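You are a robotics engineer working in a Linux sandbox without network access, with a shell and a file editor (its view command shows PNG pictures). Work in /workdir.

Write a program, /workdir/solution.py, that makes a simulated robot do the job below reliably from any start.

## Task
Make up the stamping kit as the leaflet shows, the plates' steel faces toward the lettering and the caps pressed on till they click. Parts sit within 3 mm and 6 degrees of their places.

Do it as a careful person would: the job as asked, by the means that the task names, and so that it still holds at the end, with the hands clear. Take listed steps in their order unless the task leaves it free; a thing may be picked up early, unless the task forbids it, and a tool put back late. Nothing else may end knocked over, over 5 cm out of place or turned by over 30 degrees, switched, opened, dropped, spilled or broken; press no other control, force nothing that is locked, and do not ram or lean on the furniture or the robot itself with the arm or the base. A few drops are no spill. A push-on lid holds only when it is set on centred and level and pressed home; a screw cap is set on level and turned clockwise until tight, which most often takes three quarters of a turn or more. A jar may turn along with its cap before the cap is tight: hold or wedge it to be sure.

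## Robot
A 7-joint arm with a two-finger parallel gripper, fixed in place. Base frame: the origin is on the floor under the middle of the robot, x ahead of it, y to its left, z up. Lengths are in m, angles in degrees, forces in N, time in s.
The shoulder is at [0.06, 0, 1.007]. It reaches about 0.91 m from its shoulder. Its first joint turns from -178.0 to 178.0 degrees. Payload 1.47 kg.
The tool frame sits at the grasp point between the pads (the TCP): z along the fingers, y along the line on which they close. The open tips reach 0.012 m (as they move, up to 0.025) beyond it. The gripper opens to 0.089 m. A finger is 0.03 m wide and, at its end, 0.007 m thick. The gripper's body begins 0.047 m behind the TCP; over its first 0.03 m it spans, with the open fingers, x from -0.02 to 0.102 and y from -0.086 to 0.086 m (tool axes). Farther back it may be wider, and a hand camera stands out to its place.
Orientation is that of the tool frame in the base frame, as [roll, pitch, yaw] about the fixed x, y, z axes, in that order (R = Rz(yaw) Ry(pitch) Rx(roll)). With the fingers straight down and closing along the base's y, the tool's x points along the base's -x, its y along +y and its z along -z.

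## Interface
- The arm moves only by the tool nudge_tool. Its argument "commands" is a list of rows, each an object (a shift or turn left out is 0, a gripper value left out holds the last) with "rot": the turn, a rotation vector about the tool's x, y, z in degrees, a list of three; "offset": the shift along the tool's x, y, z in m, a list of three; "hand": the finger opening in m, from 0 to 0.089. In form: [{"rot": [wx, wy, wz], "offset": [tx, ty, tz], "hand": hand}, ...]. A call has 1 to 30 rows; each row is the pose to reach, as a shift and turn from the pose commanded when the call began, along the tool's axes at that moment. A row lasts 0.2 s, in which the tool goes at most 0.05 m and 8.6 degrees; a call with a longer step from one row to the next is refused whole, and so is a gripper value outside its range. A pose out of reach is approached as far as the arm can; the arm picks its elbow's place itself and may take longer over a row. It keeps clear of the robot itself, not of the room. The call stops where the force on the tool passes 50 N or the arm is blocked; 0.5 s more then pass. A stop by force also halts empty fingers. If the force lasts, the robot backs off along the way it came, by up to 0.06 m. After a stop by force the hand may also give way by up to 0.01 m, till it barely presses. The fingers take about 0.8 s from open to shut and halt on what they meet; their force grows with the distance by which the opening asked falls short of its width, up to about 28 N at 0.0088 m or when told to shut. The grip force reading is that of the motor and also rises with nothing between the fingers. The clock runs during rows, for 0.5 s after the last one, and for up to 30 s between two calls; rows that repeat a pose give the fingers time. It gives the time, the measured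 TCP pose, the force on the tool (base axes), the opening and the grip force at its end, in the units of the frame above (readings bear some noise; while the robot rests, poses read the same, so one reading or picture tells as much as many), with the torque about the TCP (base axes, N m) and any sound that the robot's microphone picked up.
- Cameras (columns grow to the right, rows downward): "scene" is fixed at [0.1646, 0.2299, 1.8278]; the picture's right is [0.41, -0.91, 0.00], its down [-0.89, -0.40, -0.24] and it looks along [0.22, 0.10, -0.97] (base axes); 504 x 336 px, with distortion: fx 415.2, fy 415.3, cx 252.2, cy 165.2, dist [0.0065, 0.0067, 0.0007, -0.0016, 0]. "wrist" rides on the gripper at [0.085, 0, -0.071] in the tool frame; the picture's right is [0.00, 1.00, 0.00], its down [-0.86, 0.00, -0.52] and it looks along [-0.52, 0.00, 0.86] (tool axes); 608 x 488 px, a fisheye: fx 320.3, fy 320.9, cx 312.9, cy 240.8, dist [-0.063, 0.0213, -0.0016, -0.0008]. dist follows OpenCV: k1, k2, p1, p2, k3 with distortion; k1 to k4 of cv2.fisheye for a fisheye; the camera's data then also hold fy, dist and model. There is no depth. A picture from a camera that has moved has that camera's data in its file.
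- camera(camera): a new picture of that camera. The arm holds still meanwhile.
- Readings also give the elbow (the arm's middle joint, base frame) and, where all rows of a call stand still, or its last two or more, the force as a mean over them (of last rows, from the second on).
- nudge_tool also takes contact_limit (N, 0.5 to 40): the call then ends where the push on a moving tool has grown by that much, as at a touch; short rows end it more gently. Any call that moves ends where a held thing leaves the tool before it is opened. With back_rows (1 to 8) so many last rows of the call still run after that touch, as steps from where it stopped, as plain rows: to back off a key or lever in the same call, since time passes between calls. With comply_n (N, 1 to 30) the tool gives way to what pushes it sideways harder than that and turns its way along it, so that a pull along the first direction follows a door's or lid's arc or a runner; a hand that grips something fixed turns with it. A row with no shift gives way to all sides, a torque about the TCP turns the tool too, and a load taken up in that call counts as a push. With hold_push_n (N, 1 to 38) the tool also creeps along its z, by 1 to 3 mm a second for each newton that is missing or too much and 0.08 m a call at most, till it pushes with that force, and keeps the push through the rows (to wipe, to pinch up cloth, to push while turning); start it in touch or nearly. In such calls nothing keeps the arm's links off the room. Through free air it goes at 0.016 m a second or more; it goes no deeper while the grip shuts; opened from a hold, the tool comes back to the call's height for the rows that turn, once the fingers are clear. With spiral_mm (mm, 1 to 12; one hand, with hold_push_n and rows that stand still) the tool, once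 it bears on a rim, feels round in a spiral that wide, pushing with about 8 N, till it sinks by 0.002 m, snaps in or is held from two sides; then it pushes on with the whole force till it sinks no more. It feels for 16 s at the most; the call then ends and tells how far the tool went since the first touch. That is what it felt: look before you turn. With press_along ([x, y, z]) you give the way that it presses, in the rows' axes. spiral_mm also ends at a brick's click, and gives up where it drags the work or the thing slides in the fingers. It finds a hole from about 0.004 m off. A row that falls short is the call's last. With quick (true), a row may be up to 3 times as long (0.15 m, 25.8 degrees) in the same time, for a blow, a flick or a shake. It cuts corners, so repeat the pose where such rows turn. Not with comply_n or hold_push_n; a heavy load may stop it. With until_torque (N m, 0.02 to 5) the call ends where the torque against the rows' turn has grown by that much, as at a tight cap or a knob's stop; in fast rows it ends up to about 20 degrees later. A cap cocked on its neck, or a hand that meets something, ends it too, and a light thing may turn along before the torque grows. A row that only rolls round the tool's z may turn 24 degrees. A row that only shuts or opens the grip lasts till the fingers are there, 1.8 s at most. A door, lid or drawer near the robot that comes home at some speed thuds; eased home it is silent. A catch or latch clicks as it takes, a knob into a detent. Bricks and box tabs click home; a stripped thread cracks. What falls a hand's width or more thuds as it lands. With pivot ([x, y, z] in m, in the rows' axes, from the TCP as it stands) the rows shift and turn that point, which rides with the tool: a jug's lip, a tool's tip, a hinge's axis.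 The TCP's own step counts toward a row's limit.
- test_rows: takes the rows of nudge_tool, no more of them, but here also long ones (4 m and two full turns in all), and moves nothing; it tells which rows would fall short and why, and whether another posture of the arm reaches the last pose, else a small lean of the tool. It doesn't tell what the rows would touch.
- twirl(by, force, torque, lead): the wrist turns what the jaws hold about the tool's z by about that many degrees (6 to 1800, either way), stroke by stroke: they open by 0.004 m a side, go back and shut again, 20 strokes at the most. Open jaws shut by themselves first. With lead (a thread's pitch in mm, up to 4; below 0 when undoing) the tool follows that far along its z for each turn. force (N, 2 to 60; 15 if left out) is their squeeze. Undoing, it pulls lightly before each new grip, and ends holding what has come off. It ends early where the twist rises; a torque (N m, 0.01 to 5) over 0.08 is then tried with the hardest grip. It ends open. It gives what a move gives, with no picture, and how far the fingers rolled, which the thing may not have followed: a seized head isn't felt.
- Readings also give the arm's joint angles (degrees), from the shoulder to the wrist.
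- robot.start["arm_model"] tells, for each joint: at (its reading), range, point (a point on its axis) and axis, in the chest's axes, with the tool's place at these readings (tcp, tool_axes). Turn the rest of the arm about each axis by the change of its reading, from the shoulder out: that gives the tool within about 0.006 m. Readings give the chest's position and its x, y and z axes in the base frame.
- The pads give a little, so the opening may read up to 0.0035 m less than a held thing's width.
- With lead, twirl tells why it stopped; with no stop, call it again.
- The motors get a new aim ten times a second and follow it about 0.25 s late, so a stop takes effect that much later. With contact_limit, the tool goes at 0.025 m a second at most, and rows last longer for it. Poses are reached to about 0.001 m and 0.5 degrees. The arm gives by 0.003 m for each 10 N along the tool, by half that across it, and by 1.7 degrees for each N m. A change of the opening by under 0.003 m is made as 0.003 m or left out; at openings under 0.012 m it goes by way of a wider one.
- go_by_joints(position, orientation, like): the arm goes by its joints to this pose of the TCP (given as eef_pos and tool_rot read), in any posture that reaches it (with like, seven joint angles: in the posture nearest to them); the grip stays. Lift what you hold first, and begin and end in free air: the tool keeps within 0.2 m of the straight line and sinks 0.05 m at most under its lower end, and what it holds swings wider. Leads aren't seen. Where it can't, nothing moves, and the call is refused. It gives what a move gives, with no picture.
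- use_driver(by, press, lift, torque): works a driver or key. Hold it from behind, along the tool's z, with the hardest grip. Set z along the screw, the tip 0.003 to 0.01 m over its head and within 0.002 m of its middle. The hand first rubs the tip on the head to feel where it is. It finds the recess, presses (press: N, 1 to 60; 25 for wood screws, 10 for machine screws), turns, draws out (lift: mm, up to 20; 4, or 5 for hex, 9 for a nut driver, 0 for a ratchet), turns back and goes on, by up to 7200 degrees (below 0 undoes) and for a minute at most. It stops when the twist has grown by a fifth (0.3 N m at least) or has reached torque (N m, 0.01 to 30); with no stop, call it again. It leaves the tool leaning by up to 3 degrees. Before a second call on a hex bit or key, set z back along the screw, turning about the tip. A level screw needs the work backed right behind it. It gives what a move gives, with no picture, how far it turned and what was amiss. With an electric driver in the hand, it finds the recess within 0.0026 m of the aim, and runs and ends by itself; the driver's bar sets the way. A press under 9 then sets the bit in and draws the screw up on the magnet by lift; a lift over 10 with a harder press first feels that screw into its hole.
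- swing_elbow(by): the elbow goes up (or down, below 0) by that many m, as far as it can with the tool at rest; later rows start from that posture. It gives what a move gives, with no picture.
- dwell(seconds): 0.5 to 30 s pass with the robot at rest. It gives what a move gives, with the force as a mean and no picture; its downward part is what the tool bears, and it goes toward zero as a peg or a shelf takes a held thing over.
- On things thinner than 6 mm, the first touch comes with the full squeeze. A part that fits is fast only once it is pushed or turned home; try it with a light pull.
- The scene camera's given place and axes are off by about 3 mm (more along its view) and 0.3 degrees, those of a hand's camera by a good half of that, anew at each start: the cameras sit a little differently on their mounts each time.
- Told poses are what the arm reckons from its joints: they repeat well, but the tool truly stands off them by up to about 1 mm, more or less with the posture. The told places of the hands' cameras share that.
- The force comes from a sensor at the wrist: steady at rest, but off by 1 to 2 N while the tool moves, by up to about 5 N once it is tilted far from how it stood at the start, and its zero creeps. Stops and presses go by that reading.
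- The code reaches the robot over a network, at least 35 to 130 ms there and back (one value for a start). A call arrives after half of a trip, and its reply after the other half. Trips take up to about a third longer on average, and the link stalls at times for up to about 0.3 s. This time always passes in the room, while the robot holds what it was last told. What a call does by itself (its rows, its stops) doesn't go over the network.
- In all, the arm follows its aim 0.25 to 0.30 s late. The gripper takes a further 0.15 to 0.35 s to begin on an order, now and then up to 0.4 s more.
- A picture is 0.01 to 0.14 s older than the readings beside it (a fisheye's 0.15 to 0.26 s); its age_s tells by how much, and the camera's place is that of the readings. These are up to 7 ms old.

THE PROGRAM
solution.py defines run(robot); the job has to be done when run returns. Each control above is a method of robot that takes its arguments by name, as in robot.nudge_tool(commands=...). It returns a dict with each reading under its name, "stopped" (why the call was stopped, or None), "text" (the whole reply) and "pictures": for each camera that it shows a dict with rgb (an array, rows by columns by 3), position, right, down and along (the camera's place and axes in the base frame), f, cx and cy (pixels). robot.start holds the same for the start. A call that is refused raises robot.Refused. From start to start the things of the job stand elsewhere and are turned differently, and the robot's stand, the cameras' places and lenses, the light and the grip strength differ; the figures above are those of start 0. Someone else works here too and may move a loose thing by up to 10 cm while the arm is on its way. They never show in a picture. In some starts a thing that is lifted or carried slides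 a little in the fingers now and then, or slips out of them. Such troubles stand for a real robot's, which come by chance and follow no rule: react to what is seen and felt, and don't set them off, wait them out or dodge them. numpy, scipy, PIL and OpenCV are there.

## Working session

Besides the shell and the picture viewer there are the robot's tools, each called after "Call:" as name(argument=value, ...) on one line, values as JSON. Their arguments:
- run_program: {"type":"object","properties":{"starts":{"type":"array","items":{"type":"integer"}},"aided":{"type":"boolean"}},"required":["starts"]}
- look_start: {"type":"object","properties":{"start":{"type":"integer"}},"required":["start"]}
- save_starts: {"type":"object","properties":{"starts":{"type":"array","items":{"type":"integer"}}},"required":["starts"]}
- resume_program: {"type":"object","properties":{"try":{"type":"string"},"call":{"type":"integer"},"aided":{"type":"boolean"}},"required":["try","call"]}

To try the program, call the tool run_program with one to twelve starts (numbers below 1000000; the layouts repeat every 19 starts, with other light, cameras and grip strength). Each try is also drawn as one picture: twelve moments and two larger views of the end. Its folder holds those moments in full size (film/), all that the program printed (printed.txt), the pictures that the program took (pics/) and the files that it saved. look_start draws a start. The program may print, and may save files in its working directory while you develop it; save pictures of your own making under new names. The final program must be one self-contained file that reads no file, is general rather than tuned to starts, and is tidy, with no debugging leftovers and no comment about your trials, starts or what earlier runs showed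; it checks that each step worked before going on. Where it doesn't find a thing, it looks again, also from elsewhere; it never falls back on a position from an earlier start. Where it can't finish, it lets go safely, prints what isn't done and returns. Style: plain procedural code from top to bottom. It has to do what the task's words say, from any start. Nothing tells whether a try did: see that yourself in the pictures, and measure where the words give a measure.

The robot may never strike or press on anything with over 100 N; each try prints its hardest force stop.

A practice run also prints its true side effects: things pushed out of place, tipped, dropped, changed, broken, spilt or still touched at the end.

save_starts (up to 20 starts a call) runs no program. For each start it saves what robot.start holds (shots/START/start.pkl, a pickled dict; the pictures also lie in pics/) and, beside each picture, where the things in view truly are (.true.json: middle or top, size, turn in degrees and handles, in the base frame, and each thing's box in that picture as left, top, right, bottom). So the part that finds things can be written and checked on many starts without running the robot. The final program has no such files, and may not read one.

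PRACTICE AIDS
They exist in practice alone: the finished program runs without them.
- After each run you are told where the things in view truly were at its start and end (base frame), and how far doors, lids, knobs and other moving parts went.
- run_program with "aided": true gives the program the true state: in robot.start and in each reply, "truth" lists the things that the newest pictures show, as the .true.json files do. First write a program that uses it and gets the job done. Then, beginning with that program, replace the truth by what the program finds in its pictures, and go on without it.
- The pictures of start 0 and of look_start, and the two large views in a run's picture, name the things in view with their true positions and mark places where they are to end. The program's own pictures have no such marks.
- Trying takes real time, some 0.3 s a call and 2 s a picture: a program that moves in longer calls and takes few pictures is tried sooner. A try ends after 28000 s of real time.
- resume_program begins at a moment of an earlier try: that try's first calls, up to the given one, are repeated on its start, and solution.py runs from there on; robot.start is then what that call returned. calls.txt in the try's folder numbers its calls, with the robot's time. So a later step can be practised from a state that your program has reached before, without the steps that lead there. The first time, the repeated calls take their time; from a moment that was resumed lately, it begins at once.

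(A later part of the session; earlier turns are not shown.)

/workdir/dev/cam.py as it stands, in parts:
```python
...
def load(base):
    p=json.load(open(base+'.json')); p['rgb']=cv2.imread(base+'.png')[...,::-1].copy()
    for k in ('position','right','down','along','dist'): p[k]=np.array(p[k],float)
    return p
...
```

```bash
cd /workdir; cat dev/exp2.py
```

```text
import pickle, math, time
import numpy as np, cv2
from scipy.spatial.transform import Rotation as Rot
S={}
LOG=[]
def note(r):
    S['r']=r; S['p']=np.array(r['eef_pos'],float); S['R']=Rot.from_euler('xyz',r['tool_rot'],degrees=True).as_matrix(); S['q']=np.array(r['joint angles'],float)
    watch(r)
    return r
def setup(st):
    m=st['arm_model']; C=np.array(st['chest axes']).T; o=np.array(st['chest position'])
    S['arm']=dict(at=np.array(m['at']),lim=np.array(m['range']),pt=np.array(m['point'])@C.T+o,ax=np.array(m['axis'])@C.T,tcp=C@m['tcp']+o,R=C@np.array(m['tool_axes']).T)
    S['arm']['ax']/=np.linalg.norm(S['arm']['ax'],axis=1,keepdims=True)
def fk(q):
    A=S['arm']; q=np.atleast_2d(q); n=len(q)
    R=np.tile(np.eye(3),(n,1,1)); t=np.zeros((n,3)); P=np.zeros((n,7,3)); X=np.zeros((n,7,3))
    for j in range(7):
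        P[:,j]=R@A['pt'][j]+t; X[:,j]=R@A['ax'][j]
        R=R@Rot.from_rotvec(np.radians(q[:,j]-A['at'][j])[:,None]*A['ax'][j]).as_matrix()
        t=P[:,j]-R@A['pt'][j]
    return R@A['tcp']+t,R@A['R'],P,X
def ik(p,R):
    A=S['arm']; p=np.atleast_2d(p); R=R.reshape(-1,3,3); n=len(p)
    d=p-0.27*R[:,:,2]-A['pt'][0]; az=np.degrees(np.arctan2(d[:,1],d[:,0]))
    h=np.degrees(np.arctan2(R[:,0,1],-R[:,1,1]))
    q=np.tile([0,0,0,100,0,80,0.],(n,1)); q[:,0]=az; q[:,6]=(az-h+180)%360-180
    for it in range(40):
        t,Rt,P,X=fk(q)
        e=np.hstack([p-t,0.3*Rot.from_matrix(R@Rt.transpose(0,2,1)).as_rotvec()])
        J=np.concatenate([np.cross(X,t[:,None]-P),0.3*X],2).transpose(0,2,1)
        J=np.concatenate([J,np.tile([[[0,0,0.05,0,0,0,0]]],(n,1,1))],1); e=np.hstack([e,-0.05*np.radians(q[:,2:3])])
        dq=np.linalg.solve(J.transpose(0,2,1)@J+1e-4*np.eye(7),(J.transpose(0,2,1)@e[...,None]))[...,0]
        dq=np.degrees(dq); q=q+dq/np.maximum(1,np.abs(dq).max(1,keepdims=True)/20)
    return q,np.linalg.norm(e[:,:6],axis=1)
def frame(h,t=0):
    return Rot.from_euler('yz',[-t,h],degrees=True).as_matrix()@np.diag([1.,-1,-1])
def rows_to(p,R,step=0.04,turn=7.5,hand=None):
    d=S['R'].T@(np.array(p)-S['p']); w=Rot.from_matrix(S['R'].T@R).as_rotvec(degrees=True)
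    n=max(1,int(math.ceil(max(np.linalg.norm(d)/step,np.linalg.norm(w)/turn))))
    rows=[{'offset':list(d*k/n),'rot':list(w*k/n)} for k in range(1,n+1)]
    if hand is not None:
        for r in rows: r['hand']=hand
    return rows
def move(p,R,step=0.04,turn=7.5,hand=None,**kw):
    for _ in range(5):
        rows=rows_to(p,R,step,turn,hand)
        r=note(S['robot'].nudge_tool(commands=rows[:30],**kw))
        if len(rows)<=30 or r['stopped']: break
    return r
def goto(p,R):
    q,e=ik(np.array(p),R); t0=S['r']['time_s']
    try:
        r=note(S['robot'].go_by_joints(position=list(p),orientation=list(Rot.from_matrix(R).as_euler('xyz',degrees=True)),like=list(q[0])))
        pass
    except S['robot'].Refused as ex:
        print('refused',np.round(p,3),np.round(q[0]),ex)
def snap(name='wrist',tag=''):
    r=S['robot'].camera(camera=name); r['tcp']=(S['p'].copy(),S['R'].copy()); r['q']=S['q'].copy(); r['gap']=S['r']['finger_gap']
    LOG.append((tag,r)); return r
def dump():
    pickle.dump(LOG,open('log.pkl','wb'))
TR={}
def keep(r):
    for t in r.get('truth',[]):
        k=[k for k in TR if k[0]==t['name'] and np.linalg.norm(np.array(k[1])-t['centre'])<0.01]
        if not k: TR[(t['name'],tuple(t['centre']))]=t
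def along(P,Rs):
    k=0
    while k<len(P):
        rows=[]
        while k<len(P) and len(rows)<30:
            w=Rot.from_matrix(S['R'].T@Rs[k]).as_rotvec(degrees=True)
            if np.linalg.norm(w)>165: break
            rows.append({'offset':list(S['R'].T@(P[k]-S['p'])),'rot':list(w)}); k+=1
        r=note(S['robot'].nudge_tool(commands=rows))
        if r['stopped']: print('STOP',r['stopped']); return
def travel(p,R):
    p=np.array(p)
    q,e=ik(np.array([S['p'],p]),np.array([S['R'],R]))
    if abs(q[0,6]-S['q'][6])>180: q[0,6]+=360*np.sign(S['q'][6]-q[0,6])
    s=np.linspace(0,1,200)[:,None]
    P,Rs,_,_=fk(q[0]+(q[1]-q[0])*s); P=S['p']+(p-S['p'])*s
    d=np.maximum(np.linalg.norm(np.diff(P,axis=0),axis=1)/0.04,np.degrees(Rot.from_matrix(Rs[1:]@Rs[:-1].transpose(0,2,1)).magnitude())/7)
    c=np.r_[0,np.cumsum(d)]; n=int(np.ceil(c[-1])); idx=np.minimum(np.searchsorted(c,np.arange(1,n+1)*c[-1]/n-1e-9),199)
    t0=S['r']['time_s']
    along(P[idx],Rs[idx])
    DR.append((np.round(q[1]),S['q'],np.round(1000*(S['p']-p),1),n,round(S['r']['time_s']-t0,1)))
DR=[]
def show(tag):
    r=S['r']; extra=[l for l in r['text'].split('\n') if not l.startswith(('time_s','eef_pos','tool_rot','ft_','finger_','joint','elbow','chest'))]
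    print('  ',tag,np.round(S['p'],4),'F',r['ft_force'],'gap',r['finger_gap'],r['finger_force'],'t',r['time_s'],r['stopped'],extra,[k for k in r if k not in ('stopped','text','time_s','eef_pos','tool_rot','ft_force','ft_torque','finger_gap','finger_force','joint angles','elbow','chest position','chest axes','truth','pictures') and not k.startswith('joints allow')])
def hold(n=2,**kw):
    return note(S['robot'].nudge_tool(commands=[dict(kw) for _ in range(n)]))
def settle(p,R):
    for _ in range(2):
        if np.linalg.norm(S['p']-p)>0.0002: move(p,R)

W={}
def watch(r):
    if 'name' not in W: return
    ts=[t for t in r.get('truth',[]) if t['name']==W['name']]
    if not ts: return
    t=min(ts,key=lambda t:np.linalg.norm(np.array(t['centre'])-S['p']-(S['R']@W['rel'] if 'rel' in W else 0)))
    rel=S['R'].T@(np.array(t['centre'])-S['p'])
    if 'rel' in W and (np.linalg.norm(rel-W['rel'])>.0025 or abs(t['tilt']-W['tilt'])>2 or r.get('heard')):
        print('  SLIP',W['name'],W['stage'],'t',r['time_s'],np.round(1000*(rel-W['rel'])),t['tilt'],t['centre'],'tcp',np.round(S['p'],3),'gap',r['finger_gap'],r['finger_force'],r.get('heard'),(r['stopped'] or '')[:150])
    W['rel']=rel; W['tilt']=t['tilt']
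def run(robot):
    S['robot']=robot; note(robot.start); setup(robot.start); keep(robot.start)
    move([S['p'][0],S['p'][1],1.12],S['R'])
    cad=[t for t in TR.values() if t['name']=='stamping caddy'][0]; c=np.array(cad['centre']); cy=cad['yaw']
    az=np.degrees(np.arctan2(c[1],c[0]-0.06))
    for a in (az+28,az-28):
        p=np.array([0.06+0.42*np.cos(np.radians(a)),0.42*np.sin(np.radians(a)),1.10])
        goto(p,frame(a,40)); hold(2); keep(snap(tag='survey'))
    C=lambda x,y:c*[1,1,0]+Rot.from_euler('z',cy,degrees=True).apply([x,y,0])
    T=list(TR.values())
    azi=lambda p:np.degrees(np.arctan2(p[1],p[0]-.06))
    wrap=lambda a:(a+180)%360-180
    def one(t,tip,w,xy,ztop,cap=False,flat=False,opening=.016):
        p=np.array(t['centre']); p[2]=t['foot_top_z'][0]+tip+.0245
        T.remove(t)
        if flat:
            h=min((t['yaw'],t['yaw']+180),key=lambda h:max(abs(wrap(h-azi(p))),abs(wrap(h+cy-t['yaw']-azi(xy))))); h2=h+cy-t['yaw']
        else:
            def clear(h):
                y=frame(h)[:,1]
                return min(np.linalg.norm((p+s*y*.033-o['centre'])[:2]) for o in T for s in (1,-1))
            h=max(azi(p)+np.arange(-120,121,10),key=lambda h:min(clear(h),.05)-1e-6*abs(h-azi(p)))
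            h2=min((cy,cy+180),key=lambda h:abs(wrap(h-azi(xy))))
        R=frame(h); R2=frame(h2)
        travel([p[0],p[1],.92],R)
        move(p+[0,0,.035],R,hand=w+opening); settle(p+[0,0,.035],R); r=snap(tag='pre '+t['name'])
        d=min([np.linalg.norm(np.array(u['centre'])-t['centre']) for u in r['truth'] if u['name']==t['name']]+[1])
        if d>.003: print('  MOVED',t['name'],round(d,3),S['r']['time_s']); move([p[0],p[1],.92],R); return False
        move(p,R,step=.01,contact_limit=6)
        W.update(name=t['name'],stage='shut'); hold(1,hand=0.)
        W['stage']='lift'; move([p[0],p[1],.89+.03*flat],R)
        if S['r']['finger_gap']>w*.5:
            W['stage']='travel'; travel([xy[0],xy[1],.89+.03*flat],R2)
        if S['r']['finger_gap']>w*.5:
            W['stage']='hover'; q=np.array([xy[0],xy[1],ztop+tip+.0245+.006]); move(q,R2); settle(q,R2); snap(tag='hover '+t['name'])
        if S['r']['finger_gap']<w*.5:
            hold(10); r=snap(tag='lost'); print('  LOST',[(u['centre'],u['tilt']) for u in r['truth'] if u['name']==t['name']]); W.clear(); move([S['p'][0],S['p'][1],.92],S['R']); return False
        W['stage']='in'; move(q-[0,0,.03],R2,step=.005,contact_limit=5); W.clear()
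        depth=q[2]-.006-S['p'][2]
        hold(1,hand=w+.008)
        move(S['p']+[0,0,.04],R2)
        if cap:
            hold(1,hand=0.); move([xy[0],xy[1],.83],R2,step=.005,contact_limit=4); z=S['p'][2]
            for f in (8,14,20,26,32,38):
                r=note(robot.nudge_tool(commands=[{}]*5,hold_push_n=f))
                if r.get('heard'): break
            F=r['ft_force']; move(S['p']+[0,0,.01],R2); move([xy[0],xy[1],.83],R2,step=.005,contact_limit=4)
            print('  cap',f,F,r.get('heard'),round(z,4),round(S['p'][2],4))
        r=S['r']
        print('  ',t['name'][:6],'%.1f'%(depth*1000),[u['tilt'] for u in r['truth'] if u['name']==t['name'] and np.linalg.norm((np.array(u['centre'])-xy)[:2])<.02],end=';')
        move([S['p'][0],S['p'][1],.92],R2)
        return True
    get=lambda n:[t for t in T if t['name'].startswith(n) and t['tilt']<3 and np.hypot(t['centre'][0]-.06,t['centre'][1])<.71]
    xs=[x for n,x in (('teal',.0241),('purple',.0743),('pink',.1243)) if get(n) and one(get(n)[0],.019,.034,C(x,.042),.77)]
    xs=[x for x,t in zip(xs,get('silicone')) if one(t,.0115,.027,C(x,.042),.794)]
    for x,t in zip(xs,get('stamper cap')): one(t,.008,.036,C(x,.042),.809,cap=True)
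    for n,x in (('white',.0043),('gold',.0454),('red m',.0864),('green',.1274)):
        if get(n): one(get(n)[0],.036,.0145,C(x,-.042),.77)
    for n,y in (('blue',.06),('yellow',.028),('red b',-.0043)): one(get(n)[0],.058,.003,C(-.075,y),.77,flat=True,opening=.013)
    one(get('plain')[0],.034,.002,C(-.09,-.0466),.77,flat=True,opening=.013)
    for h,el in ((az-100,59),(az+100,59)):
        R=frame(h,el-59); cam=c-0.3*(R@np.array([-.5165,0,.8563])); travel(cam-R@np.array([.085,0,-.07]),R); hold(2); snap(tag='end')
    LOG.append(('truth',list(TR.values()))); LOG.append(('drift',DR))
    dump()
```

```bash
cd /workdir; cat dev/survtest.py; cat dev/tab.py; python3 dev/tab.py | cut -c1-260; cat dev/collect0.py | sed -n 60,116p
```

```text
exec(open('/workdir/dev/lib.py').read())
ims=[]; lf=[]
only=[int(a) for a in sys.argv[2:]]
for s,L,T in logs(sys.argv[1],only):
    V=[mk(r) for tag,r in L if tag=='survey'][:8]; t0=time.time()
    arm['shoulder']=np.array([.06,0,1.007]); world.update(table=.74,set={})
    ok=read_scene(V); c=[t for t in T if 'caddy' in t['name']][0]; cad=world['caddy']
    print(s,'%.0fs'%(time.time()-t0),'caddy',(cad['p']-c['centre'])*1e3,'%.1f %.2f'%((bearing(cad['R'][:,0])-c['yaw']+180)%360-180,cad['match']),'leaf %.2f'%world['leaflet']['match'],'mats',*[np.round(m['size']*1e3) for m in world['mats']])
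    left=list(world['parts'])
    for t in T:
        if t is c or 'board' in t['name']: continue
        m=[p for p in left if (p['kind'],p['colour'])==kc(t) and np.linalg.norm(p['p']-t['centre'])<.03]
        if not m: print('    MISSING',t['name'],t['centre'],t['tilt']); continue
        p=m[0]; left=[q for q in left if q is not p]; e=(p['p']-t['centre'])*1e3; tilt=angle(p['R'][:,2],UP)
        dy=(bearing(p['R'][:,0])-t['yaw']+180)%360-180 if p['kind']=='plate' else 0
        if abs(e).max()>4 or abs(tilt-t['tilt'])>15 or abs(dy)>2 or p['match']<.42: print('    off',t['name'],np.round(e),t['tilt'],round(tilt),round(dy),'%.2f'%p['match'])
    for p in left: print('    EXTRA',p['kind'],p['colour'],p['p'],'%.2f'%p['match'])
    v=V[2] if len(V)<8 else V[1]; l=world['leaflet']
    g=np.stack(np.meshgrid(np.arange(-.21,.21,.001),[0],np.arange(.1485,-.1485,-.001),indexing='ij'),-1)[:,0].transpose(1,0,2)
    lf.append(sample(v['rgb'],project(v,placed(l,g)))[...,::-1][100:])
    im=draw(v,[cad,l]+world['parts']+world['mats'],z=1)
    w=cv2.resize(np.uint8(np.clip(world['walls']*600,0,255)),None,fx=.3,fy=.3)[::-1,::-1]; im[-w.shape[0]:,:w.shape[1]]=w[...,None]; ims.append(im)
mont(ims[:9],'/tmp/a.png',3); mont(lf,'/tmp/b.png',4)
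import json,pickle,numpy as np
for s in range(19):
    T={}
    for c in ('scene','wrist'):
        for t in json.load(open(f'shots/{s}/pics/000_{c}.true.json'))['things']:
            T[(t['name'],tuple(t['centre']))]=t
    st=pickle.load(open(f'shots/{s}/start.pkl','rb'))
    print('==',s,'eef',st['eef_pos'],st['tool_rot'],'chest',st['chest position'],'n',len(T), 'wf %.0f'%st['pictures']['wrist']['f'], st['pictures']['wrist']['model'])
    for (n,c),t in sorted(T.items()):
        if t['tilt']>2 or n in('stamping caddy','red backed plate') :
            print('   ',n,c,'r=%.2f'%np.hypot(c[0]-.06,c[1]),t['yaw'],t['tilt'],t['foot_top_z'])
    print('    rmax %.2f rmin %.2f'%(max(np.hypot(c[0]-.06,c[1]) for n,c in T),min(np.hypot(c[0]-.06,c[1]) for n,c in T)))
== 0 eef [0.3978, -0.0247, 1.0613] [180.0, -0.1, 179.9] chest [0.0, 0.0, 1.0069] n 16 wf 320 fisheye
    gold mini polish (0.201, 0.709, 0.754) r=0.72 59.0 90 [0.734, 0.773]
    red backed plate (0.322, 0.591, 0.785) r=0.65 -45.0 0 [0.748, 0.822]
    silicone head (0.61, 0.029, 0.753) r=0.55 -41.0 90 [0.736, 0.77]
    stamper cap (0.575, 0.086, 0.759) r=0.52 32.0 18 [0.739, 0.779]
    stamping caddy (0.467, 0.304, 0.755) r=0.51 50.0 0 [0.74, 0.77]
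    white mini polish (0.432, 0.477, 0.754) r=0.60 -140.0 90 [0.735, 0.772]
    rmax 0.72 rmin 0.51
== 1 eef [0.4573, 0.0726, 1.0055] [180.0, 0.0, 180.0] chest [0.0001, 0.0, 1.0069] n 16 wf 320 fisheye
    gold mini polish (0.301, 0.181, 0.753) r=0.30 -86.0 90 [0.736, 0.77]
    purple stamper barrel (0.569, -0.615, 0.757) r=0.80 0.0 90 [0.737, 0.777]
    red backed plate (0.547, 0.101, 0.785) r=0.50 -86.0 0 [0.748, 0.822]
    silicone head (0.333, -0.482, 0.753) r=0.55 169.0 180 [0.74, 0.765]
    stamping caddy (0.413, -0.195, 0.755) r=0.40 115.0 0 [0.74, 0.77]
    rmax 0.80 rmin 0.30
== 2 eef [0.394, 0.3607, 1.0856] [180.0, 0.0, 179.9] chest [-0.0001, -0.0001, 1.0069] n 16 wf 320 fisheye
    gold mini polish (0.16, 0.407, 0.753) r=0.42 132.0 90 [0.736, 0.77]
    purple stamper barrel (0.827, 0.101, 0.757) r=0.77 44.0 90 [0.737, 0.777]
    red backed plate (0.322, 0.591, 0.785) r=0.65 -45.0 0 [0.748, 0.822]
    red mini polish (0.412, 0.468, 0.753) r=0.59 41.0 90 [0.734, 0.772]
    stamping caddy (0.453, 0.312, 0.755) r=0.50 3.0 0 [0.74, 0.77]
    rmax 0.77 rmin 0.42
== 3 eef [0.4564, 0.2052, 0.9986] [-180.0, 0.1, 180.0] chest [-0.0001, -0.0001, 1.007] n 16 wf 320 fisheye
    red backed plate (0.555, 0.196, 0.785) r=0.53 -87.0 0 [0.748, 0.822]
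    stamping caddy (0.449, -0.115, 0.755) r=0.41 32.0 0 [0.74, 0.77]
    white mini polish (0.489, 0.047, 0.753) r=0.43 3.0 90 [0.734, 0.772]
    rmax 0.70 rmin 0.38
== 4 eef [0.4711, 0.0216, 1.057] [180.0, 0.0, 180.0] chest [0.0002, -0.0002, 1.0071] n 16 wf 320 fisheye
    gold mini polish (0.271, 0.214, 0.753) r=0.30 130.0 90 [0.734, 0.772]
    red backed plate (0.393, 0.45, 0.785) r=0.56 -45.0 0 [0.748, 0.822]
    silicone head (0.62, 0.046, 0.753) r=0.56 -132.0 90 [0.736, 0.77]
    stamper cap (0.672, 0.067, 0.76) r=0.62 64.0 24 [0.738, 0.783]
    stamping caddy (0.549, 0.215, 0.755) r=0.53 -44.0 0 [0.74, 0.77]
    rmax 0.78 rmin 0.30
== 5 eef [0.4791, 0.0051, 1.0357] [-179.9, 0.0, 179.9] chest [0.0001, 0.0001, 1.007] n 16 wf 320 fisheye
    purple stamper barrel (0.862, 0.1, 0.764) r=0.81 -32.0 20 [0.738, 0.79]
    red backed plate (0.368, 0.548, 0.785) r=0.63 -43.0 0 [0.748, 0.822]
    silicone head (0.584, 0.033, 0.753) r=0.53 -130.0 180 [0.74, 0.765]
    stamping caddy (0.462, 0.325, 0.755) r=0.52 -126.0 0 [0.74, 0.77]
    rmax 0.81 rmin 0.48
== 6 eef [0.3923, 0.1267, 1.0978] [-180.0, 0.0, -180.0] chest [0.0, 0.0001, 1.0071] n 16 wf 320 fisheye
    gold mini polish (0.249, 0.221, 0.754) r=0.29 -88.0 90 [0.735, 0.772]
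    red backed plate (0.496, 0.14, 0.785) r=0.46 -90.0 0 [0.748, 0.822]
    silicone head (0.301, -0.386, 0.754) r=0.46 -81.0 90 [0.737, 0.77]
    stamping caddy (0.407, -0.14, 0.755) r=0.37 117.0 0 [0.74, 0.77]
    rmax 0.66 rmin 0.28
== 7 eef [0.4736, -0.1597, 1.0449] [180.0, 0.0, -180.0] chest [-0.0001, 0.0, 1.0069] n 16 wf 320 fisheye
    gold mini polish (0.398, 0.287, 0.754) r=0.44 177.0 90 [0.737, 0.77]
    red backed plate (0.548, 0.136, 0.785) r=0.51 -93.0 0 [0.748, 0.822]
    red mini polish (0.378, -0.006, 0.753) r=0.32 -2.0 90 [0.736, 0.77]
    silicone head (0.361, -0.488, 0.753) r=0.57 93.0 90 [0.736, 0.77]
    stamping caddy (0.494, -0.14, 0.755) r=0.46 -91.0 0 [0.74, 0.77]
    rmax 0.67 rmin 0.32
== 8 eef [0.3735, 0.1183, 1.0476] [180.0, 0.1, 180.0] chest [0.0001, -0.0, 1.0069] n 16 wf 320 fisheye
    gold mini polish (0.405, 0.349, 0.754) r=0.49 -16.0 90 [0.74, 0.767]
    red backed plate (0.491, 0.194, 0.785) r=0.47 -90.0 0 [0.748, 0.822]
    silicone head (0.266, -0.384, 0.754) r=0.44 -100.0 90 [0.737, 0.77]
    stamping caddy (0.44, -0.095, 0.755) r=0.39 -90.0 0 [0.74, 0.77]
    rmax 0.62 rmin 0.27
== 9 eef [0.1971, 0.3052, 1.0888] [-180.0, 0.0, -180.0] chest [-0.0, 0.0001, 1.007] n 16 wf 320 fisheye
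    red backed plate (0.277, 0.58, 0.785) r=0.62 -39.0 0 [0.748, 0.822]
    silicone head (0.495, 0.052, 0.753) r=0.44 35.0 180 [0.74, 0.765]
    stamping caddy (0.45, 0.264, 0.755) r=0.47 34.0 0 [0.74, 0.77]
    rmax 0.68 rmin 0.44
== 10 eef [0.5178, -0.0054, 0.9971] [179.9, 0.0, -180.0] chest [0.0001, 0.0001, 1.007] n 16 wf 320 fisheye
    red backed plate (0.358, 0.556, 0.785) r=0.63 -45.0 0 [0.748, 0.822]
    red mini polish (0.331, 0.341, 0.766) r=0.44 70.0 56 [0.734, 0.798]
    stamping caddy (0.464, 0.334, 0.755) r=0.52 -135.0 0 [0.74, 0.77]
    rmax 0.78 rmin 0.44
== 11 eef [0.4445, 0.1274, 1.0052] [180.0, -0.1, -180.0] chest [0.0, -0.0001, 1.0071] n 16 wf 320 fisheye
    red backed plate (0.549, 0.152, 0.785) r=0.51 -80.0 0 [0.748, 0.822]
    red mini polish (0.497, 0.007, 0.754) r=0.44 -122.0 90 [0.735, 0.772]
    silicone head (0.333, -0.438, 0.753) r=0.52 4.0 180 [0.74, 0.765]
    stamping caddy (0.465, -0.096, 0.755) r=0.42 -7.0 0 [0.74, 0.77]
    rmax 0.73 rmin 0.34
== 12 eef [0.309, 0.3487, 0.9956] [-180.0, 0.0, -180.0] chest [0.0001, 0.0, 1.0071] n 16 wf 320 fisheye
    red backed plate (0.398, 0.453, 0.785) r=0.57 -43.0 0 [0.748, 0.822]
    red mini polish (0.456, 0.334, 0.769) r=0.52 -19.0 43 [0.737, 0.802]
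    silicone head (0.665, -0.098, 0.753) r=0.61 141.0 90 [0.736, 0.77]
    stamping caddy (0.542, 0.182, 0.755) r=0.52 141.0 0 [0.74, 0.77]
    rmax 0.79 rmin 0.39
== 13 eef [0.4085, -0.1769, 1.0732] [-180.0, 0.0, -180.0] chest [-0.0, 0.0001, 1.0071] n 16 wf 320 fisheye
    gold mini polish (0.444, 0.23, 0.754) r=0.45 -176.0 90 [0.736, 0.771]
    red backed plate (0.496, 0.09, 0.785) r=0.45 -90.0 0 [0.748, 0.822]
    red mini polish (0.406, -0.031, 0.769) r=0.35 -170.0 45 [0.736, 0.801]
    silicone head (0.301, -0.491, 0.753) r=0.55 -88.0 90 [0.736, 0.77]
    stamping caddy (0.44, -0.195, 0.755) r=0.43 -90.0 0 [0.74, 0.77]
    white mini polish (0.347, -0.064, 0.753) r=0.29 1.0 90 [0.736, 0.77]
    rmax 0.65 rmin 0.29
== 14 eef [0.0885, 0.3965, 1.0908] [180.0, 0.0, -180.0] chest [-0.0002, -0.0, 1.007] n 16 wf 320 fisheye
    red backed plate (0.252, 0.591, 0.785) r=0.62 -45.0 0 [0.748, 0.822]
    silicone head (0.484, 0.188, 0.753) r=0.46 47.0 90 [0.736, 0.77]
    stamping caddy (0.39, 0.355, 0.755) r=0.48 -45.0 0 [0.74, 0.77]
    rmax 0.65 rmin 0.46
== 15 eef [0.4191, 0.1967, 1.0483] [180.0, 0.0, -180.0] chest [0.0, -0.0002, 1.0069] n 16 wf 320 fisheye
    red backed plate (0.315, 0.592, 0.785) r=0.64 -44.0 0 [0.748, 0.822]
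    stamping caddy (0.455, 0.332, 0.755) r=0.52 32.0 0 [0.74, 0.77]
    teal stamper barrel (0.534, 0.125, 0.764) r=0.49 -140.0 20 [0.739, 0.789]
    white mini polish (0.302, 0.374, 0.753) r=0.45 -127.0 90 [0.736, 0.77]
    rmax 0.71 rmin 0.45
== 16 eef [0.2277, 0.3021, 1.0627] [180.0, 0.0, 180.0] chest [0.0001, 0.0001, 1.007] n 16 wf 320 fisheye
    red backed plate (0.382, 0.524, 0.785) r=0.62 -42.0 0 [0.748, 0.822]
    stamping caddy (0.524, 0.271, 0.755) r=0.54 57.0 0 [0.74, 0.77]
    rmax 0.78 rmin 0.46
== 17 eef [0.4152, 0.1323, 1.0441] [-180.0, -0.1, -180.0] chest [0.0, 0.0002, 1.0069] n 16 wf 320 fisheye
    gold mini polish (0.169, 0.639, 0.753) r=0.65 -134.0 90 [0.734, 0.772]
    red backed plate (0.358, 0.626, 0.785) r=0.69 -45.0 0 [0.748, 0.822]
    red mini polish (0.381, 0.42, 0.753) r=0.53 40.0 90 [0.736, 0.77]
    stamping caddy (0.539, 0.399, 0.755) r=0.62 -48.0 0 [0.74, 0.77]
    rmax 0.76 rmin 0.53
== 18 eef [0.4545, 0.1018, 1.0029] [-180.0, 0.0, 180.0] chest [0.0, -0.0001, 1.007] n 16 wf 320 fisheye
    purple stamper barrel (0.882, 0.122, 0.765) r=0.83 -108.0 23 [0.737, 0.792]
    red backed plate (0.391, 0.591, 0.785) r=0.68 -46.0 0 [0.748, 0.822]
    silicone head (0.661, 0.22, 0.756) r=0.64 155.0 57 [0.735, 0.776]
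    stamper cap (0.684, 0.048, 0.759) r=0.63 -123.0 18 [0.739, 0.779]
    stamping caddy (0.555, 0.35, 0.755) r=0.61 -45.0 0 [0.74, 0.77]
    white mini polish (0.479, 0.517, 0.771) r=0.67 -125.0 25 [0.738, 0.804]
    rmax 0.83 rmin 0.54
    pickle.dump(LOG,open('log.pkl','wb'))
TR={}
def keep(r):
    for t in r.get('truth',[]):
        k=[k for k in TR if k[0]==t['name'] and np.linalg.norm(np.array(k[1])-t['centre'])<0.01]
        if not k: TR[(t['name'],tuple(t['centre']))]=t
def along(P,Rs):
    k=0
    while k<len(P):
        rows=[]
        while k<len(P) and len(rows)<30:
            w=Rot.from_matrix(S['R'].T@Rs[k]).as_rotvec(degrees=True)
            if np.linalg.norm(w)>165: break
            rows.append({'offset':list(S['R'].T@(P[k]-S['p'])),'rot':list(w)}); k+=1
        r=note(S['robot'].nudge_tool(commands=rows))
        if r['stopped']: print('STOP',r['stopped']); return
def travel(p,R):
    p=np.array(p)
    q,e=ik(np.array([S['p'],p]),np.array([S['R'],R]))
    if abs(q[0,6]-S['q'][6])>180: q[0,6]+=360*np.sign(S['q'][6]-q[0,6])
    s=np.linspace(0,1,200)[:,None]
    P,Rs,_,_=fk(q[0]+(q[1]-q[0])*s); P=S['p']+(p-S['p'])*s
    d=np.maximum(np.linalg.norm(np.diff(P,axis=0),axis=1)/0.04,np.degrees(Rot.from_matrix(Rs[1:]@Rs[:-1].transpose(0,2,1)).magnitude())/7)
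    c=np.r_[0,np.cumsum(d)]; n=int(np.ceil(c[-1])); idx=np.minimum(np.searchsorted(c,np.arange(1,n+1)*c[-1]/n-1e-9),199)
    t0=S['r']['time_s']
    along(P[idx],Rs[idx])
    DR.append((np.round(q[1]),S['q'],np.round(1000*(S['p']-p),1),n,round(S['r']['time_s']-t0,1)))
DR=[]
def view(c,h,elev,dist,tag):
    R=frame(h,elev-59); cam=np.array(c)-dist*(R@np.array([-.5165,0,.8563])); p=cam-R@np.array([.085,0,-.07])
    q,e=ik(p,R)
    if e[0]>0.001 or abs(q[0,6])>160 or q[0,3]>172: return
    if np.linalg.norm((p-S['p'])[:2])>0.3 and S['p'][2]<0.9: move(S['p']+[0,0,0.04],S['R'])
    travel(p,R); keep(snap(tag=tag))
def run(robot):
    S['robot']=robot; note(robot.start); setup(robot.start); keep(robot.start)
    move([S['p'][0],S['p'][1],1.12],S['R'])
    cad=[t for t in TR.values() if t['name']=='stamping caddy'][0]; c=np.array(cad['centre'])
    pl=[t for t in TR.values() if t['name']=='red backed plate'][0]; fwd=pl['yaw']+90
    az=np.degrees(np.arctan2(c[1],c[0]-0.06))
    for a in (15,az+28,az,az-28):
        p=np.array([0.06+0.42*np.cos(np.radians(a)),0.42*np.sin(np.radians(a)),1.10])
        goto(p,frame(a,40)); keep(snap(tag='survey'))
    c[2]=0.77
    travel(c+[0,0,0.3],frame(az-90))
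    for h,el in ((az-140,59),(az-70,75),(az+70,75),(az+140,59)):
        view(c,h,el,0.27,'caddy')
    for h,el in ((fwd+135,60),(fwd+90,65),(fwd-90,65)):
        view(np.array(pl['centre'])-0.015*np.array([np.cos(np.radians(fwd)),np.sin(np.radians(fwd)),0]),h,el,0.21,'rack')
    sg=-1
    for key in ('polish','barrel','head','cap'):
        for t in [t for t in TR.values() if t['name'].endswith(key)]:
            for h in (sg*135,-sg*110) if (key!='cap' or t['tilt']>5) else (sg*100,):
                view(t['centre'],fwd+h,50,0.2,t['name']+'@'+str(t['centre']))
            sg=-sg
    LOG.append(('truth',list(TR.values()))); LOG.append(('drift',DR))
    dump()
```

View /tmp/b.png

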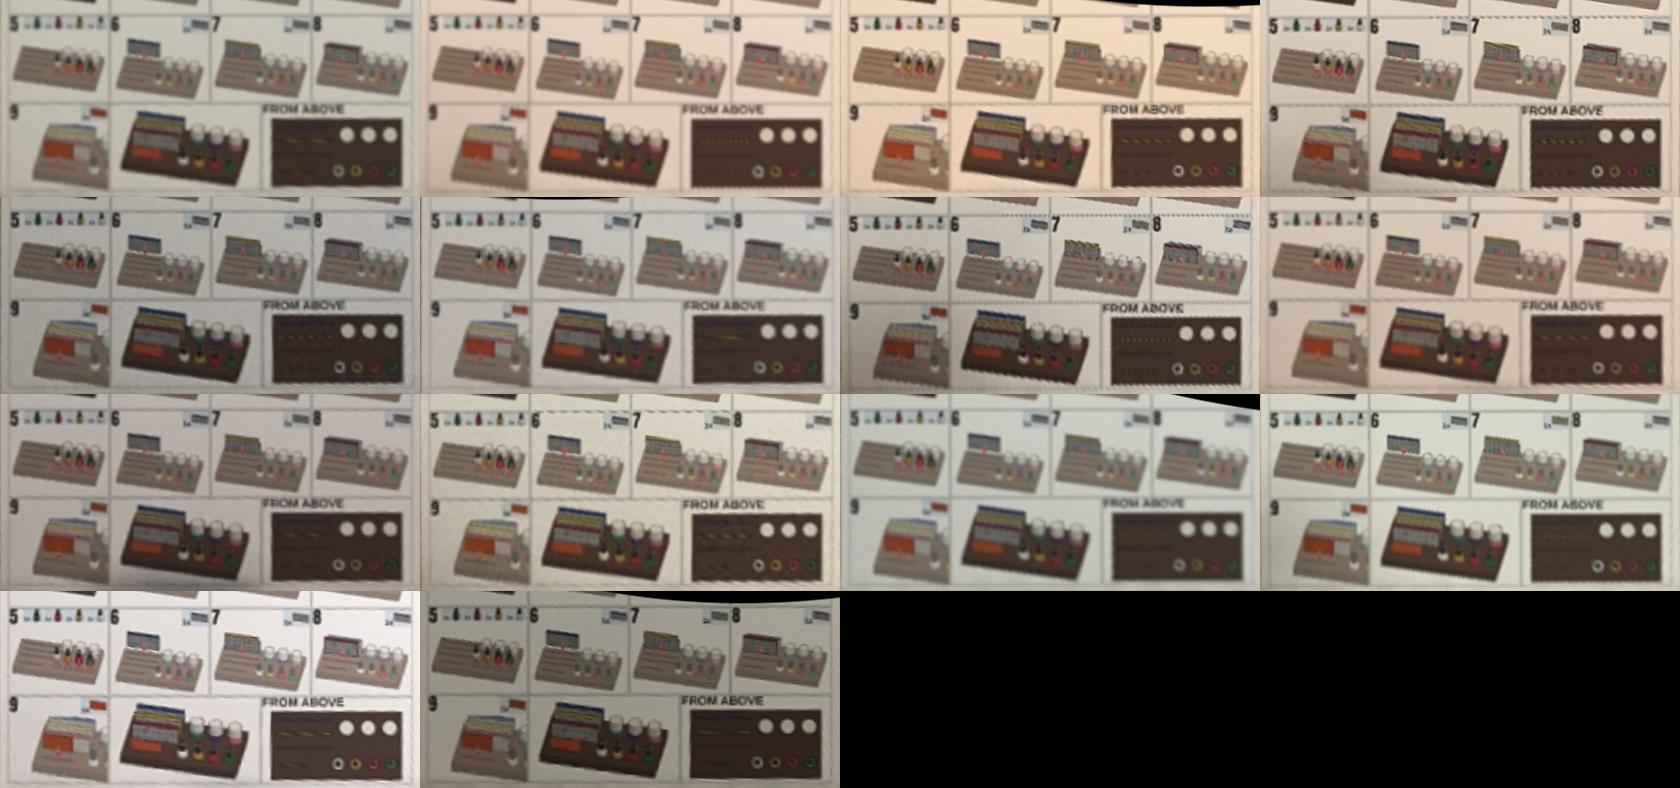

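View /tmp/a.png

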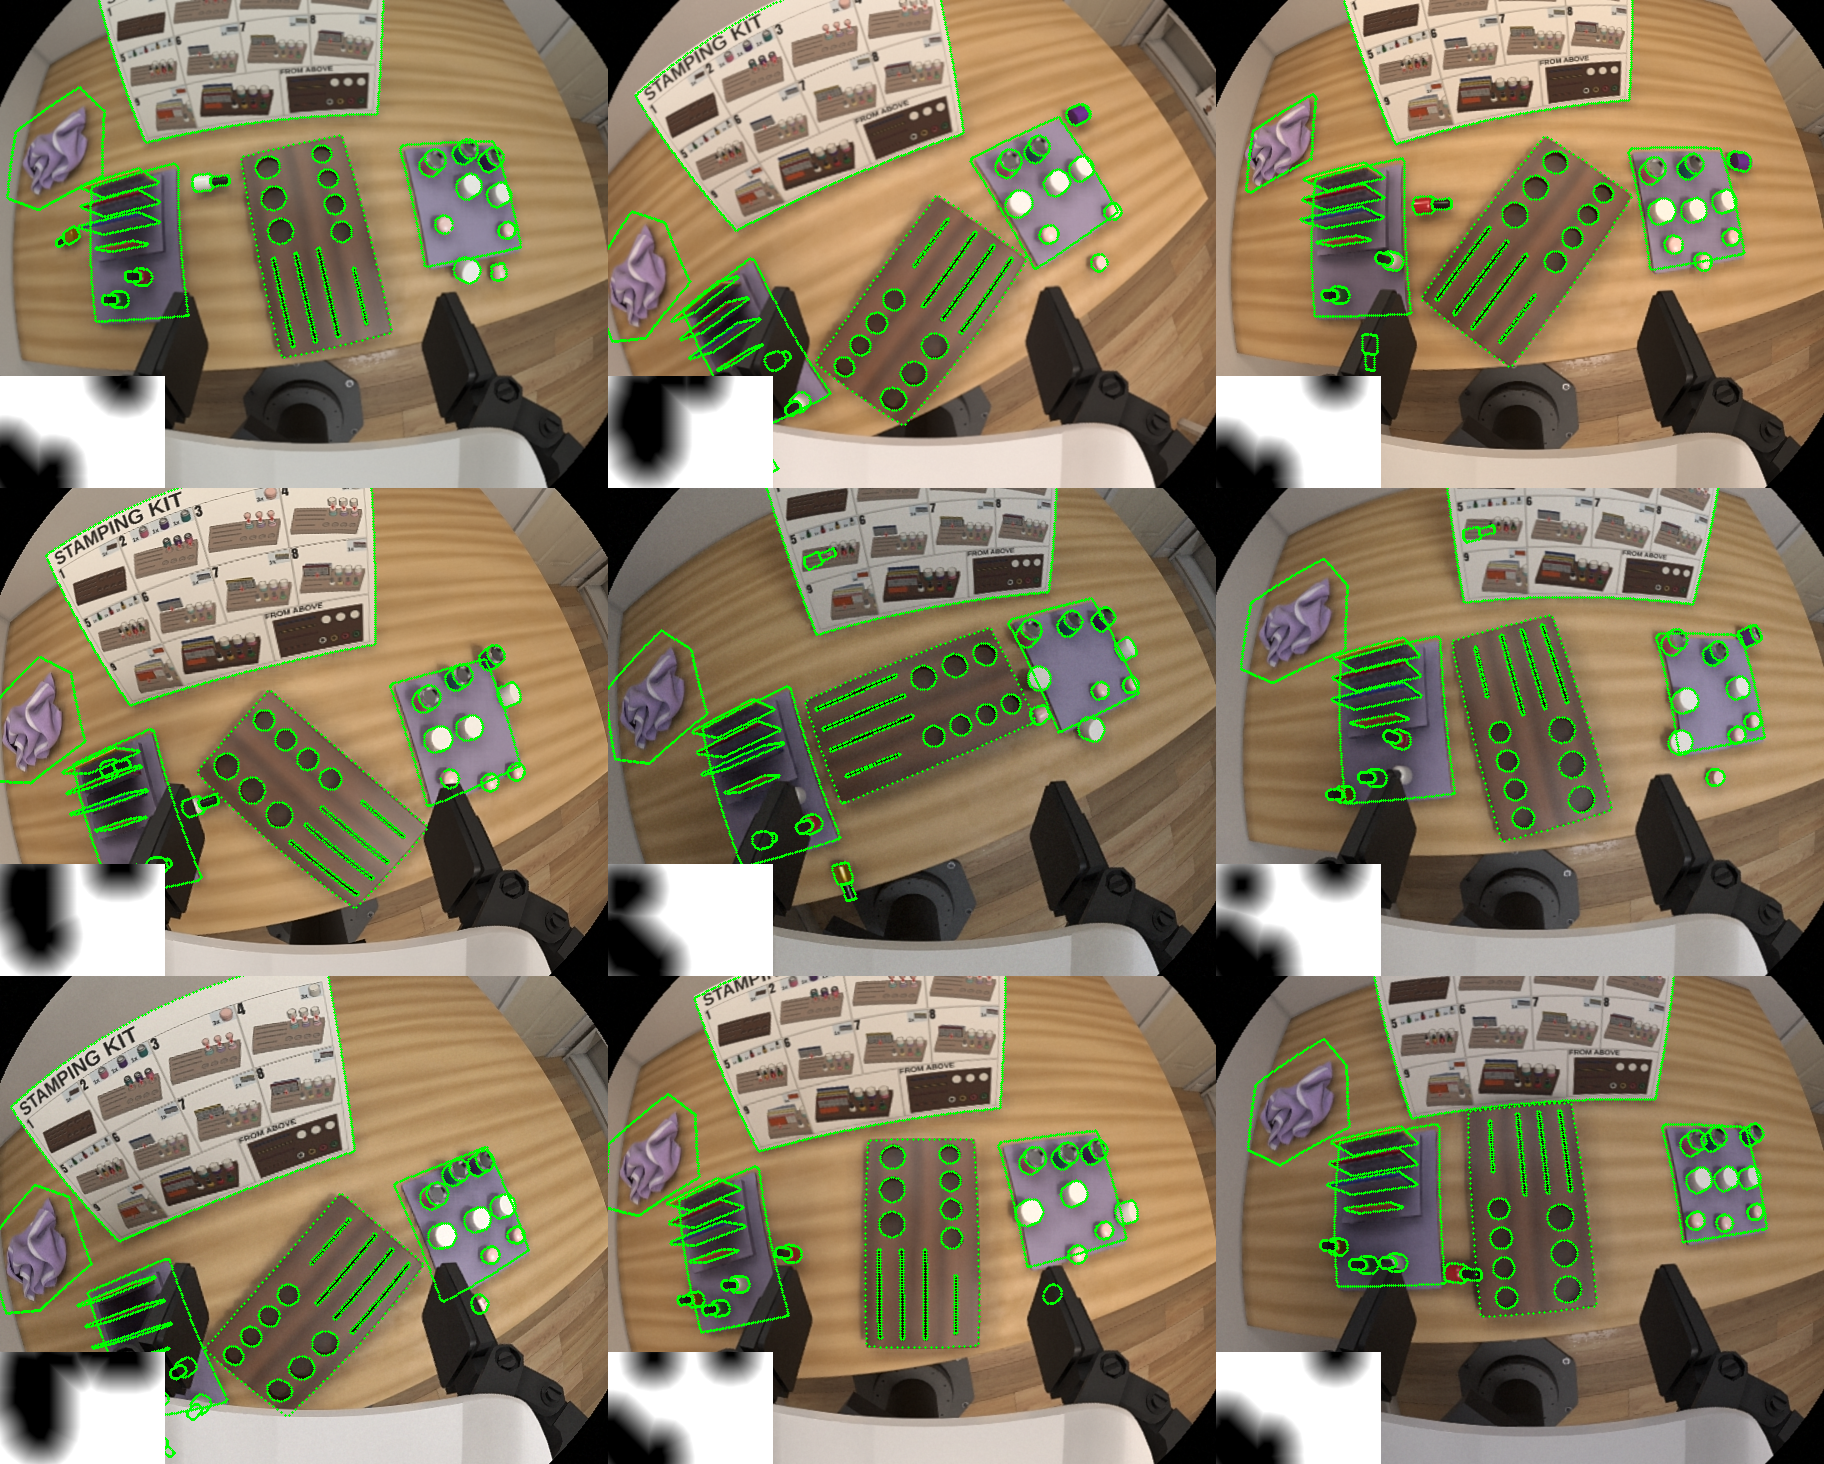

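```bash
cd /workdir
python3 - <<'E'
import pickle,numpy as np,glob,json
np.set_printoptions(suppress=True,linewidth=200,precision=3)
st=pickle.load(open('shots/0/start.pkl','rb'))
print({k:v for k,v in st.items() if k not in('pictures','text','arm_model','truth')})
for k,v in st['arm_model'].items(): print(k,np.array(v).tolist())
D=[]
for f in glob.glob('runs/0[01]*/log.pkl'):
    L=pickle.load(open(f,'rb'))
    if L[-1][0]=='drift':
        D+=[np.r_[d[0],d[1],d[2],d[3],d[4]] for d in L[-1][1]]
D=np.array(D); print(D.shape)
print('nat range',D[:,:7].min(0),D[:,:7].max(0)); print('act range',D[:,7:14].min(0),D[:,7:14].max(0))
print('diff pct',np.percentile(abs(D[:,:7]-D[:,7:14]),[50,90,99,100],axis=0))
e=np.linalg.norm(D[:,14:17],axis=1); print(np.percentile(e,[50,90,99,100]))
for d in D[np.argsort(-e)[:6]]: print(d)
for s in range(19):
    T={}
    for c in ('scene','wrist'):
        for t in json.load(open(f'shots/{s}/pics/000_{c}.true.json'))['things']: T[t['name']]=t
    print(s,[(n[:3],T[n]['yaw']) for n in T if 'plate' in n or 'scraper' in n],end=' | ')
E
```

```text
{'stopped': None, 'time_s': 0.0, 'eef_pos': [0.3978, -0.0247, 1.0613], 'tool_rot': [180.0, -0.1, 179.9], 'ft_force': [0.0, 0.0, 0.0], 'ft_torque': [0.0, 0.0, 0.0], 'finger_gap': 0.089, 'finger_force': 0.0, 'joint angles': [71.8, -52.8, -48.1, 124.3, -36.5, 95.8, -146.2], 'elbow': [0.0309, -0.2139, 1.2118], 'chest position': [0.0, 0.0, 1.0069], 'chest axes': [[1.0, 0.0, 0.0], [0.0, 1.0, 0.0], [0.0, 0.0, 1.0]]}
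at [71.81, -52.84, -48.06, 124.27, -36.52, 95.79, -146.22]
range [[-175.0, 175.0], [-116.0, 118.0], [-175.0, 175.0], [-3.0, 181.0], [-175.0, 175.0], [-95.0, 178.0], [-175.0, 175.0]]
point [[0.06, 0.0, 0.0], [0.06, 0.0, 0.0], [-0.0129, -0.2218, 0.177], [0.0308, -0.2139, 0.205], [0.3349, -0.0669, 0.3011], [0.3349, -0.0669, 0.3011], [0.398, -0.0247, 0.2041]]
axis [[0.0, 0.0, 1.0], [-0.9501, 0.3121, 0.0], [-0.2487, -0.7571, 0.6041], [-0.4947, 0.6355, 0.5928], [0.8282, 0.5515, 0.1], [-0.5543, 0.8323, 0.0009], [-0.0012, 0.0002, -1.0]]
slides [False, False, False, False, False, False, False]
tcp [0.3979, -0.0247, 0.0543]
tool_axes [[-1.0, 0.002, 0.0012], [0.002, 1.0, 0.0002], [-0.0012, 0.0002, -1.0]]
(612, 19)
nat range [ -69.  -39.   -0.   23.  -19.   32. -159.] [ 89.  71.  -0. 170.  19.  90. 157.]
act range [ -86.2  -39.9  -56.9   28.   -45.9   32.5 -157.3] [ 88.6  68.2  67.2 169.3  39.5  92.1 150.2]
diff pct [[14.05   0.7   15.8    0.4    4.4    0.6    3.15 ]
 [35.48   4.69  39.39   1.1   21.7    3.39  11.99 ]
 [55.678 12.889 62.368  2.489 35.534 10.567 21.212]
 [63.    18.4   67.2    5.    42.8   12.8   23.1  ]]
[0.908 1.723 2.549 3.915]
[-33.   -6.    0.  138.    0.   49.   57.  -22.2  -6.2 -11.  137.9  -1.6  48.2  58.1  -0.8   0.5  -3.8  19.    4.4]
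[  63.    41.     0.    70.     1.    69.  -117.    31.1   53.9   55.6   67.5  -41.8   78.7  -96.7    2.7   -0.2    2.4    7.     2.9]
[  69.    34.    -0.    82.     1.    65.  -113.    36.3   43.    46.7   80.7  -30.9   69.9  -94.6    2.5    1.    -0.9    7.     2.2]
[-48.   43.   -0.   71.   10.   68.   74.  -37.8  44.7 -15.4  70.5  20.9  69.5  68.    0.8  -0.3  -2.7  15.    3.8]
[ 82.   15.   -0.  105.    0.   59.   -0.   47.   19.5  39.1 104.6 -13.9  60.7   9.8   2.1   1.2   0.9  12.    3.8]
[-49.   35.   -0.   85.   10.   61.   81.  -51.2  35.2   2.5  85.4   8.8  60.5  81.4  -0.3   0.5  -2.5  16.    4.8]
0 [('blu', -45.0), ('yel', -45.0), ('red', -45.0), ('pla', -45.0)] | 1 [('blu', -86.0), ('yel', -86.0), ('red', -86.0), ('pla', -86.0)] | 2 [('blu', -45.0), ('yel', -45.0), ('red', -45.0), ('pla', -45.0)] | 3 [('blu', -87.0), ('yel', -87.0), ('red', -87.0), ('pla', -87.0)] | 4 [('blu', -45.0), ('yel', -45.0), ('red', -45.0), ('pla', -45.0)] | 5 [('blu', -43.0), ('yel', -43.0), ('red', -43.0), ('pla', -43.0)] | 6 [('blu', -90.0), ('yel', -90.0), ('red', -90.0), ('pla', -90.0)] | 7 [('blu', -93.0), ('yel', -93.0), ('red', -93.0), ('pla', -93.0)] | 8 [('blu', -90.0), ('yel', -90.0), ('red', -90.0), ('pla', -90.0)] | 9 [('blu', -39.0), ('yel', -39.0), ('red', -39.0), ('pla', -39.0)] | 10 [('blu', -45.0), ('yel', -45.0), ('red', -45.0), ('pla', -45.0)] | 11 [('blu', -80.0), ('yel', -80.0), ('red', -80.0), ('pla', -80.0)] | 12 [('blu', -43.0), ('yel', -43.0), ('red', -43.0), ('pla', -43.0)] | 13 [('blu', -90.0), ('yel', -90.0), ('red', -90.0), ('pla', -90.0)] | 14 [('blu', -45.0), ('yel', -45.0), ('red', -45.0), ('pla', -45.0)] | 15 [('blu', -44.0), ('yel', -44.0), ('red', -44.0), ('pla', -44.0)] | 16 [('blu', -42.0), ('yel', -42.0), ('red', -42.0), ('pla', -42.0)] | 17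 [('blu', -45.0), ('yel', -45.0), ('red', -45.0), ('pla', -45.0)] | 18 [('blu', -46.0), ('yel', -46.0), ('red', -46.0), ('pla', -46.0)] | 
```

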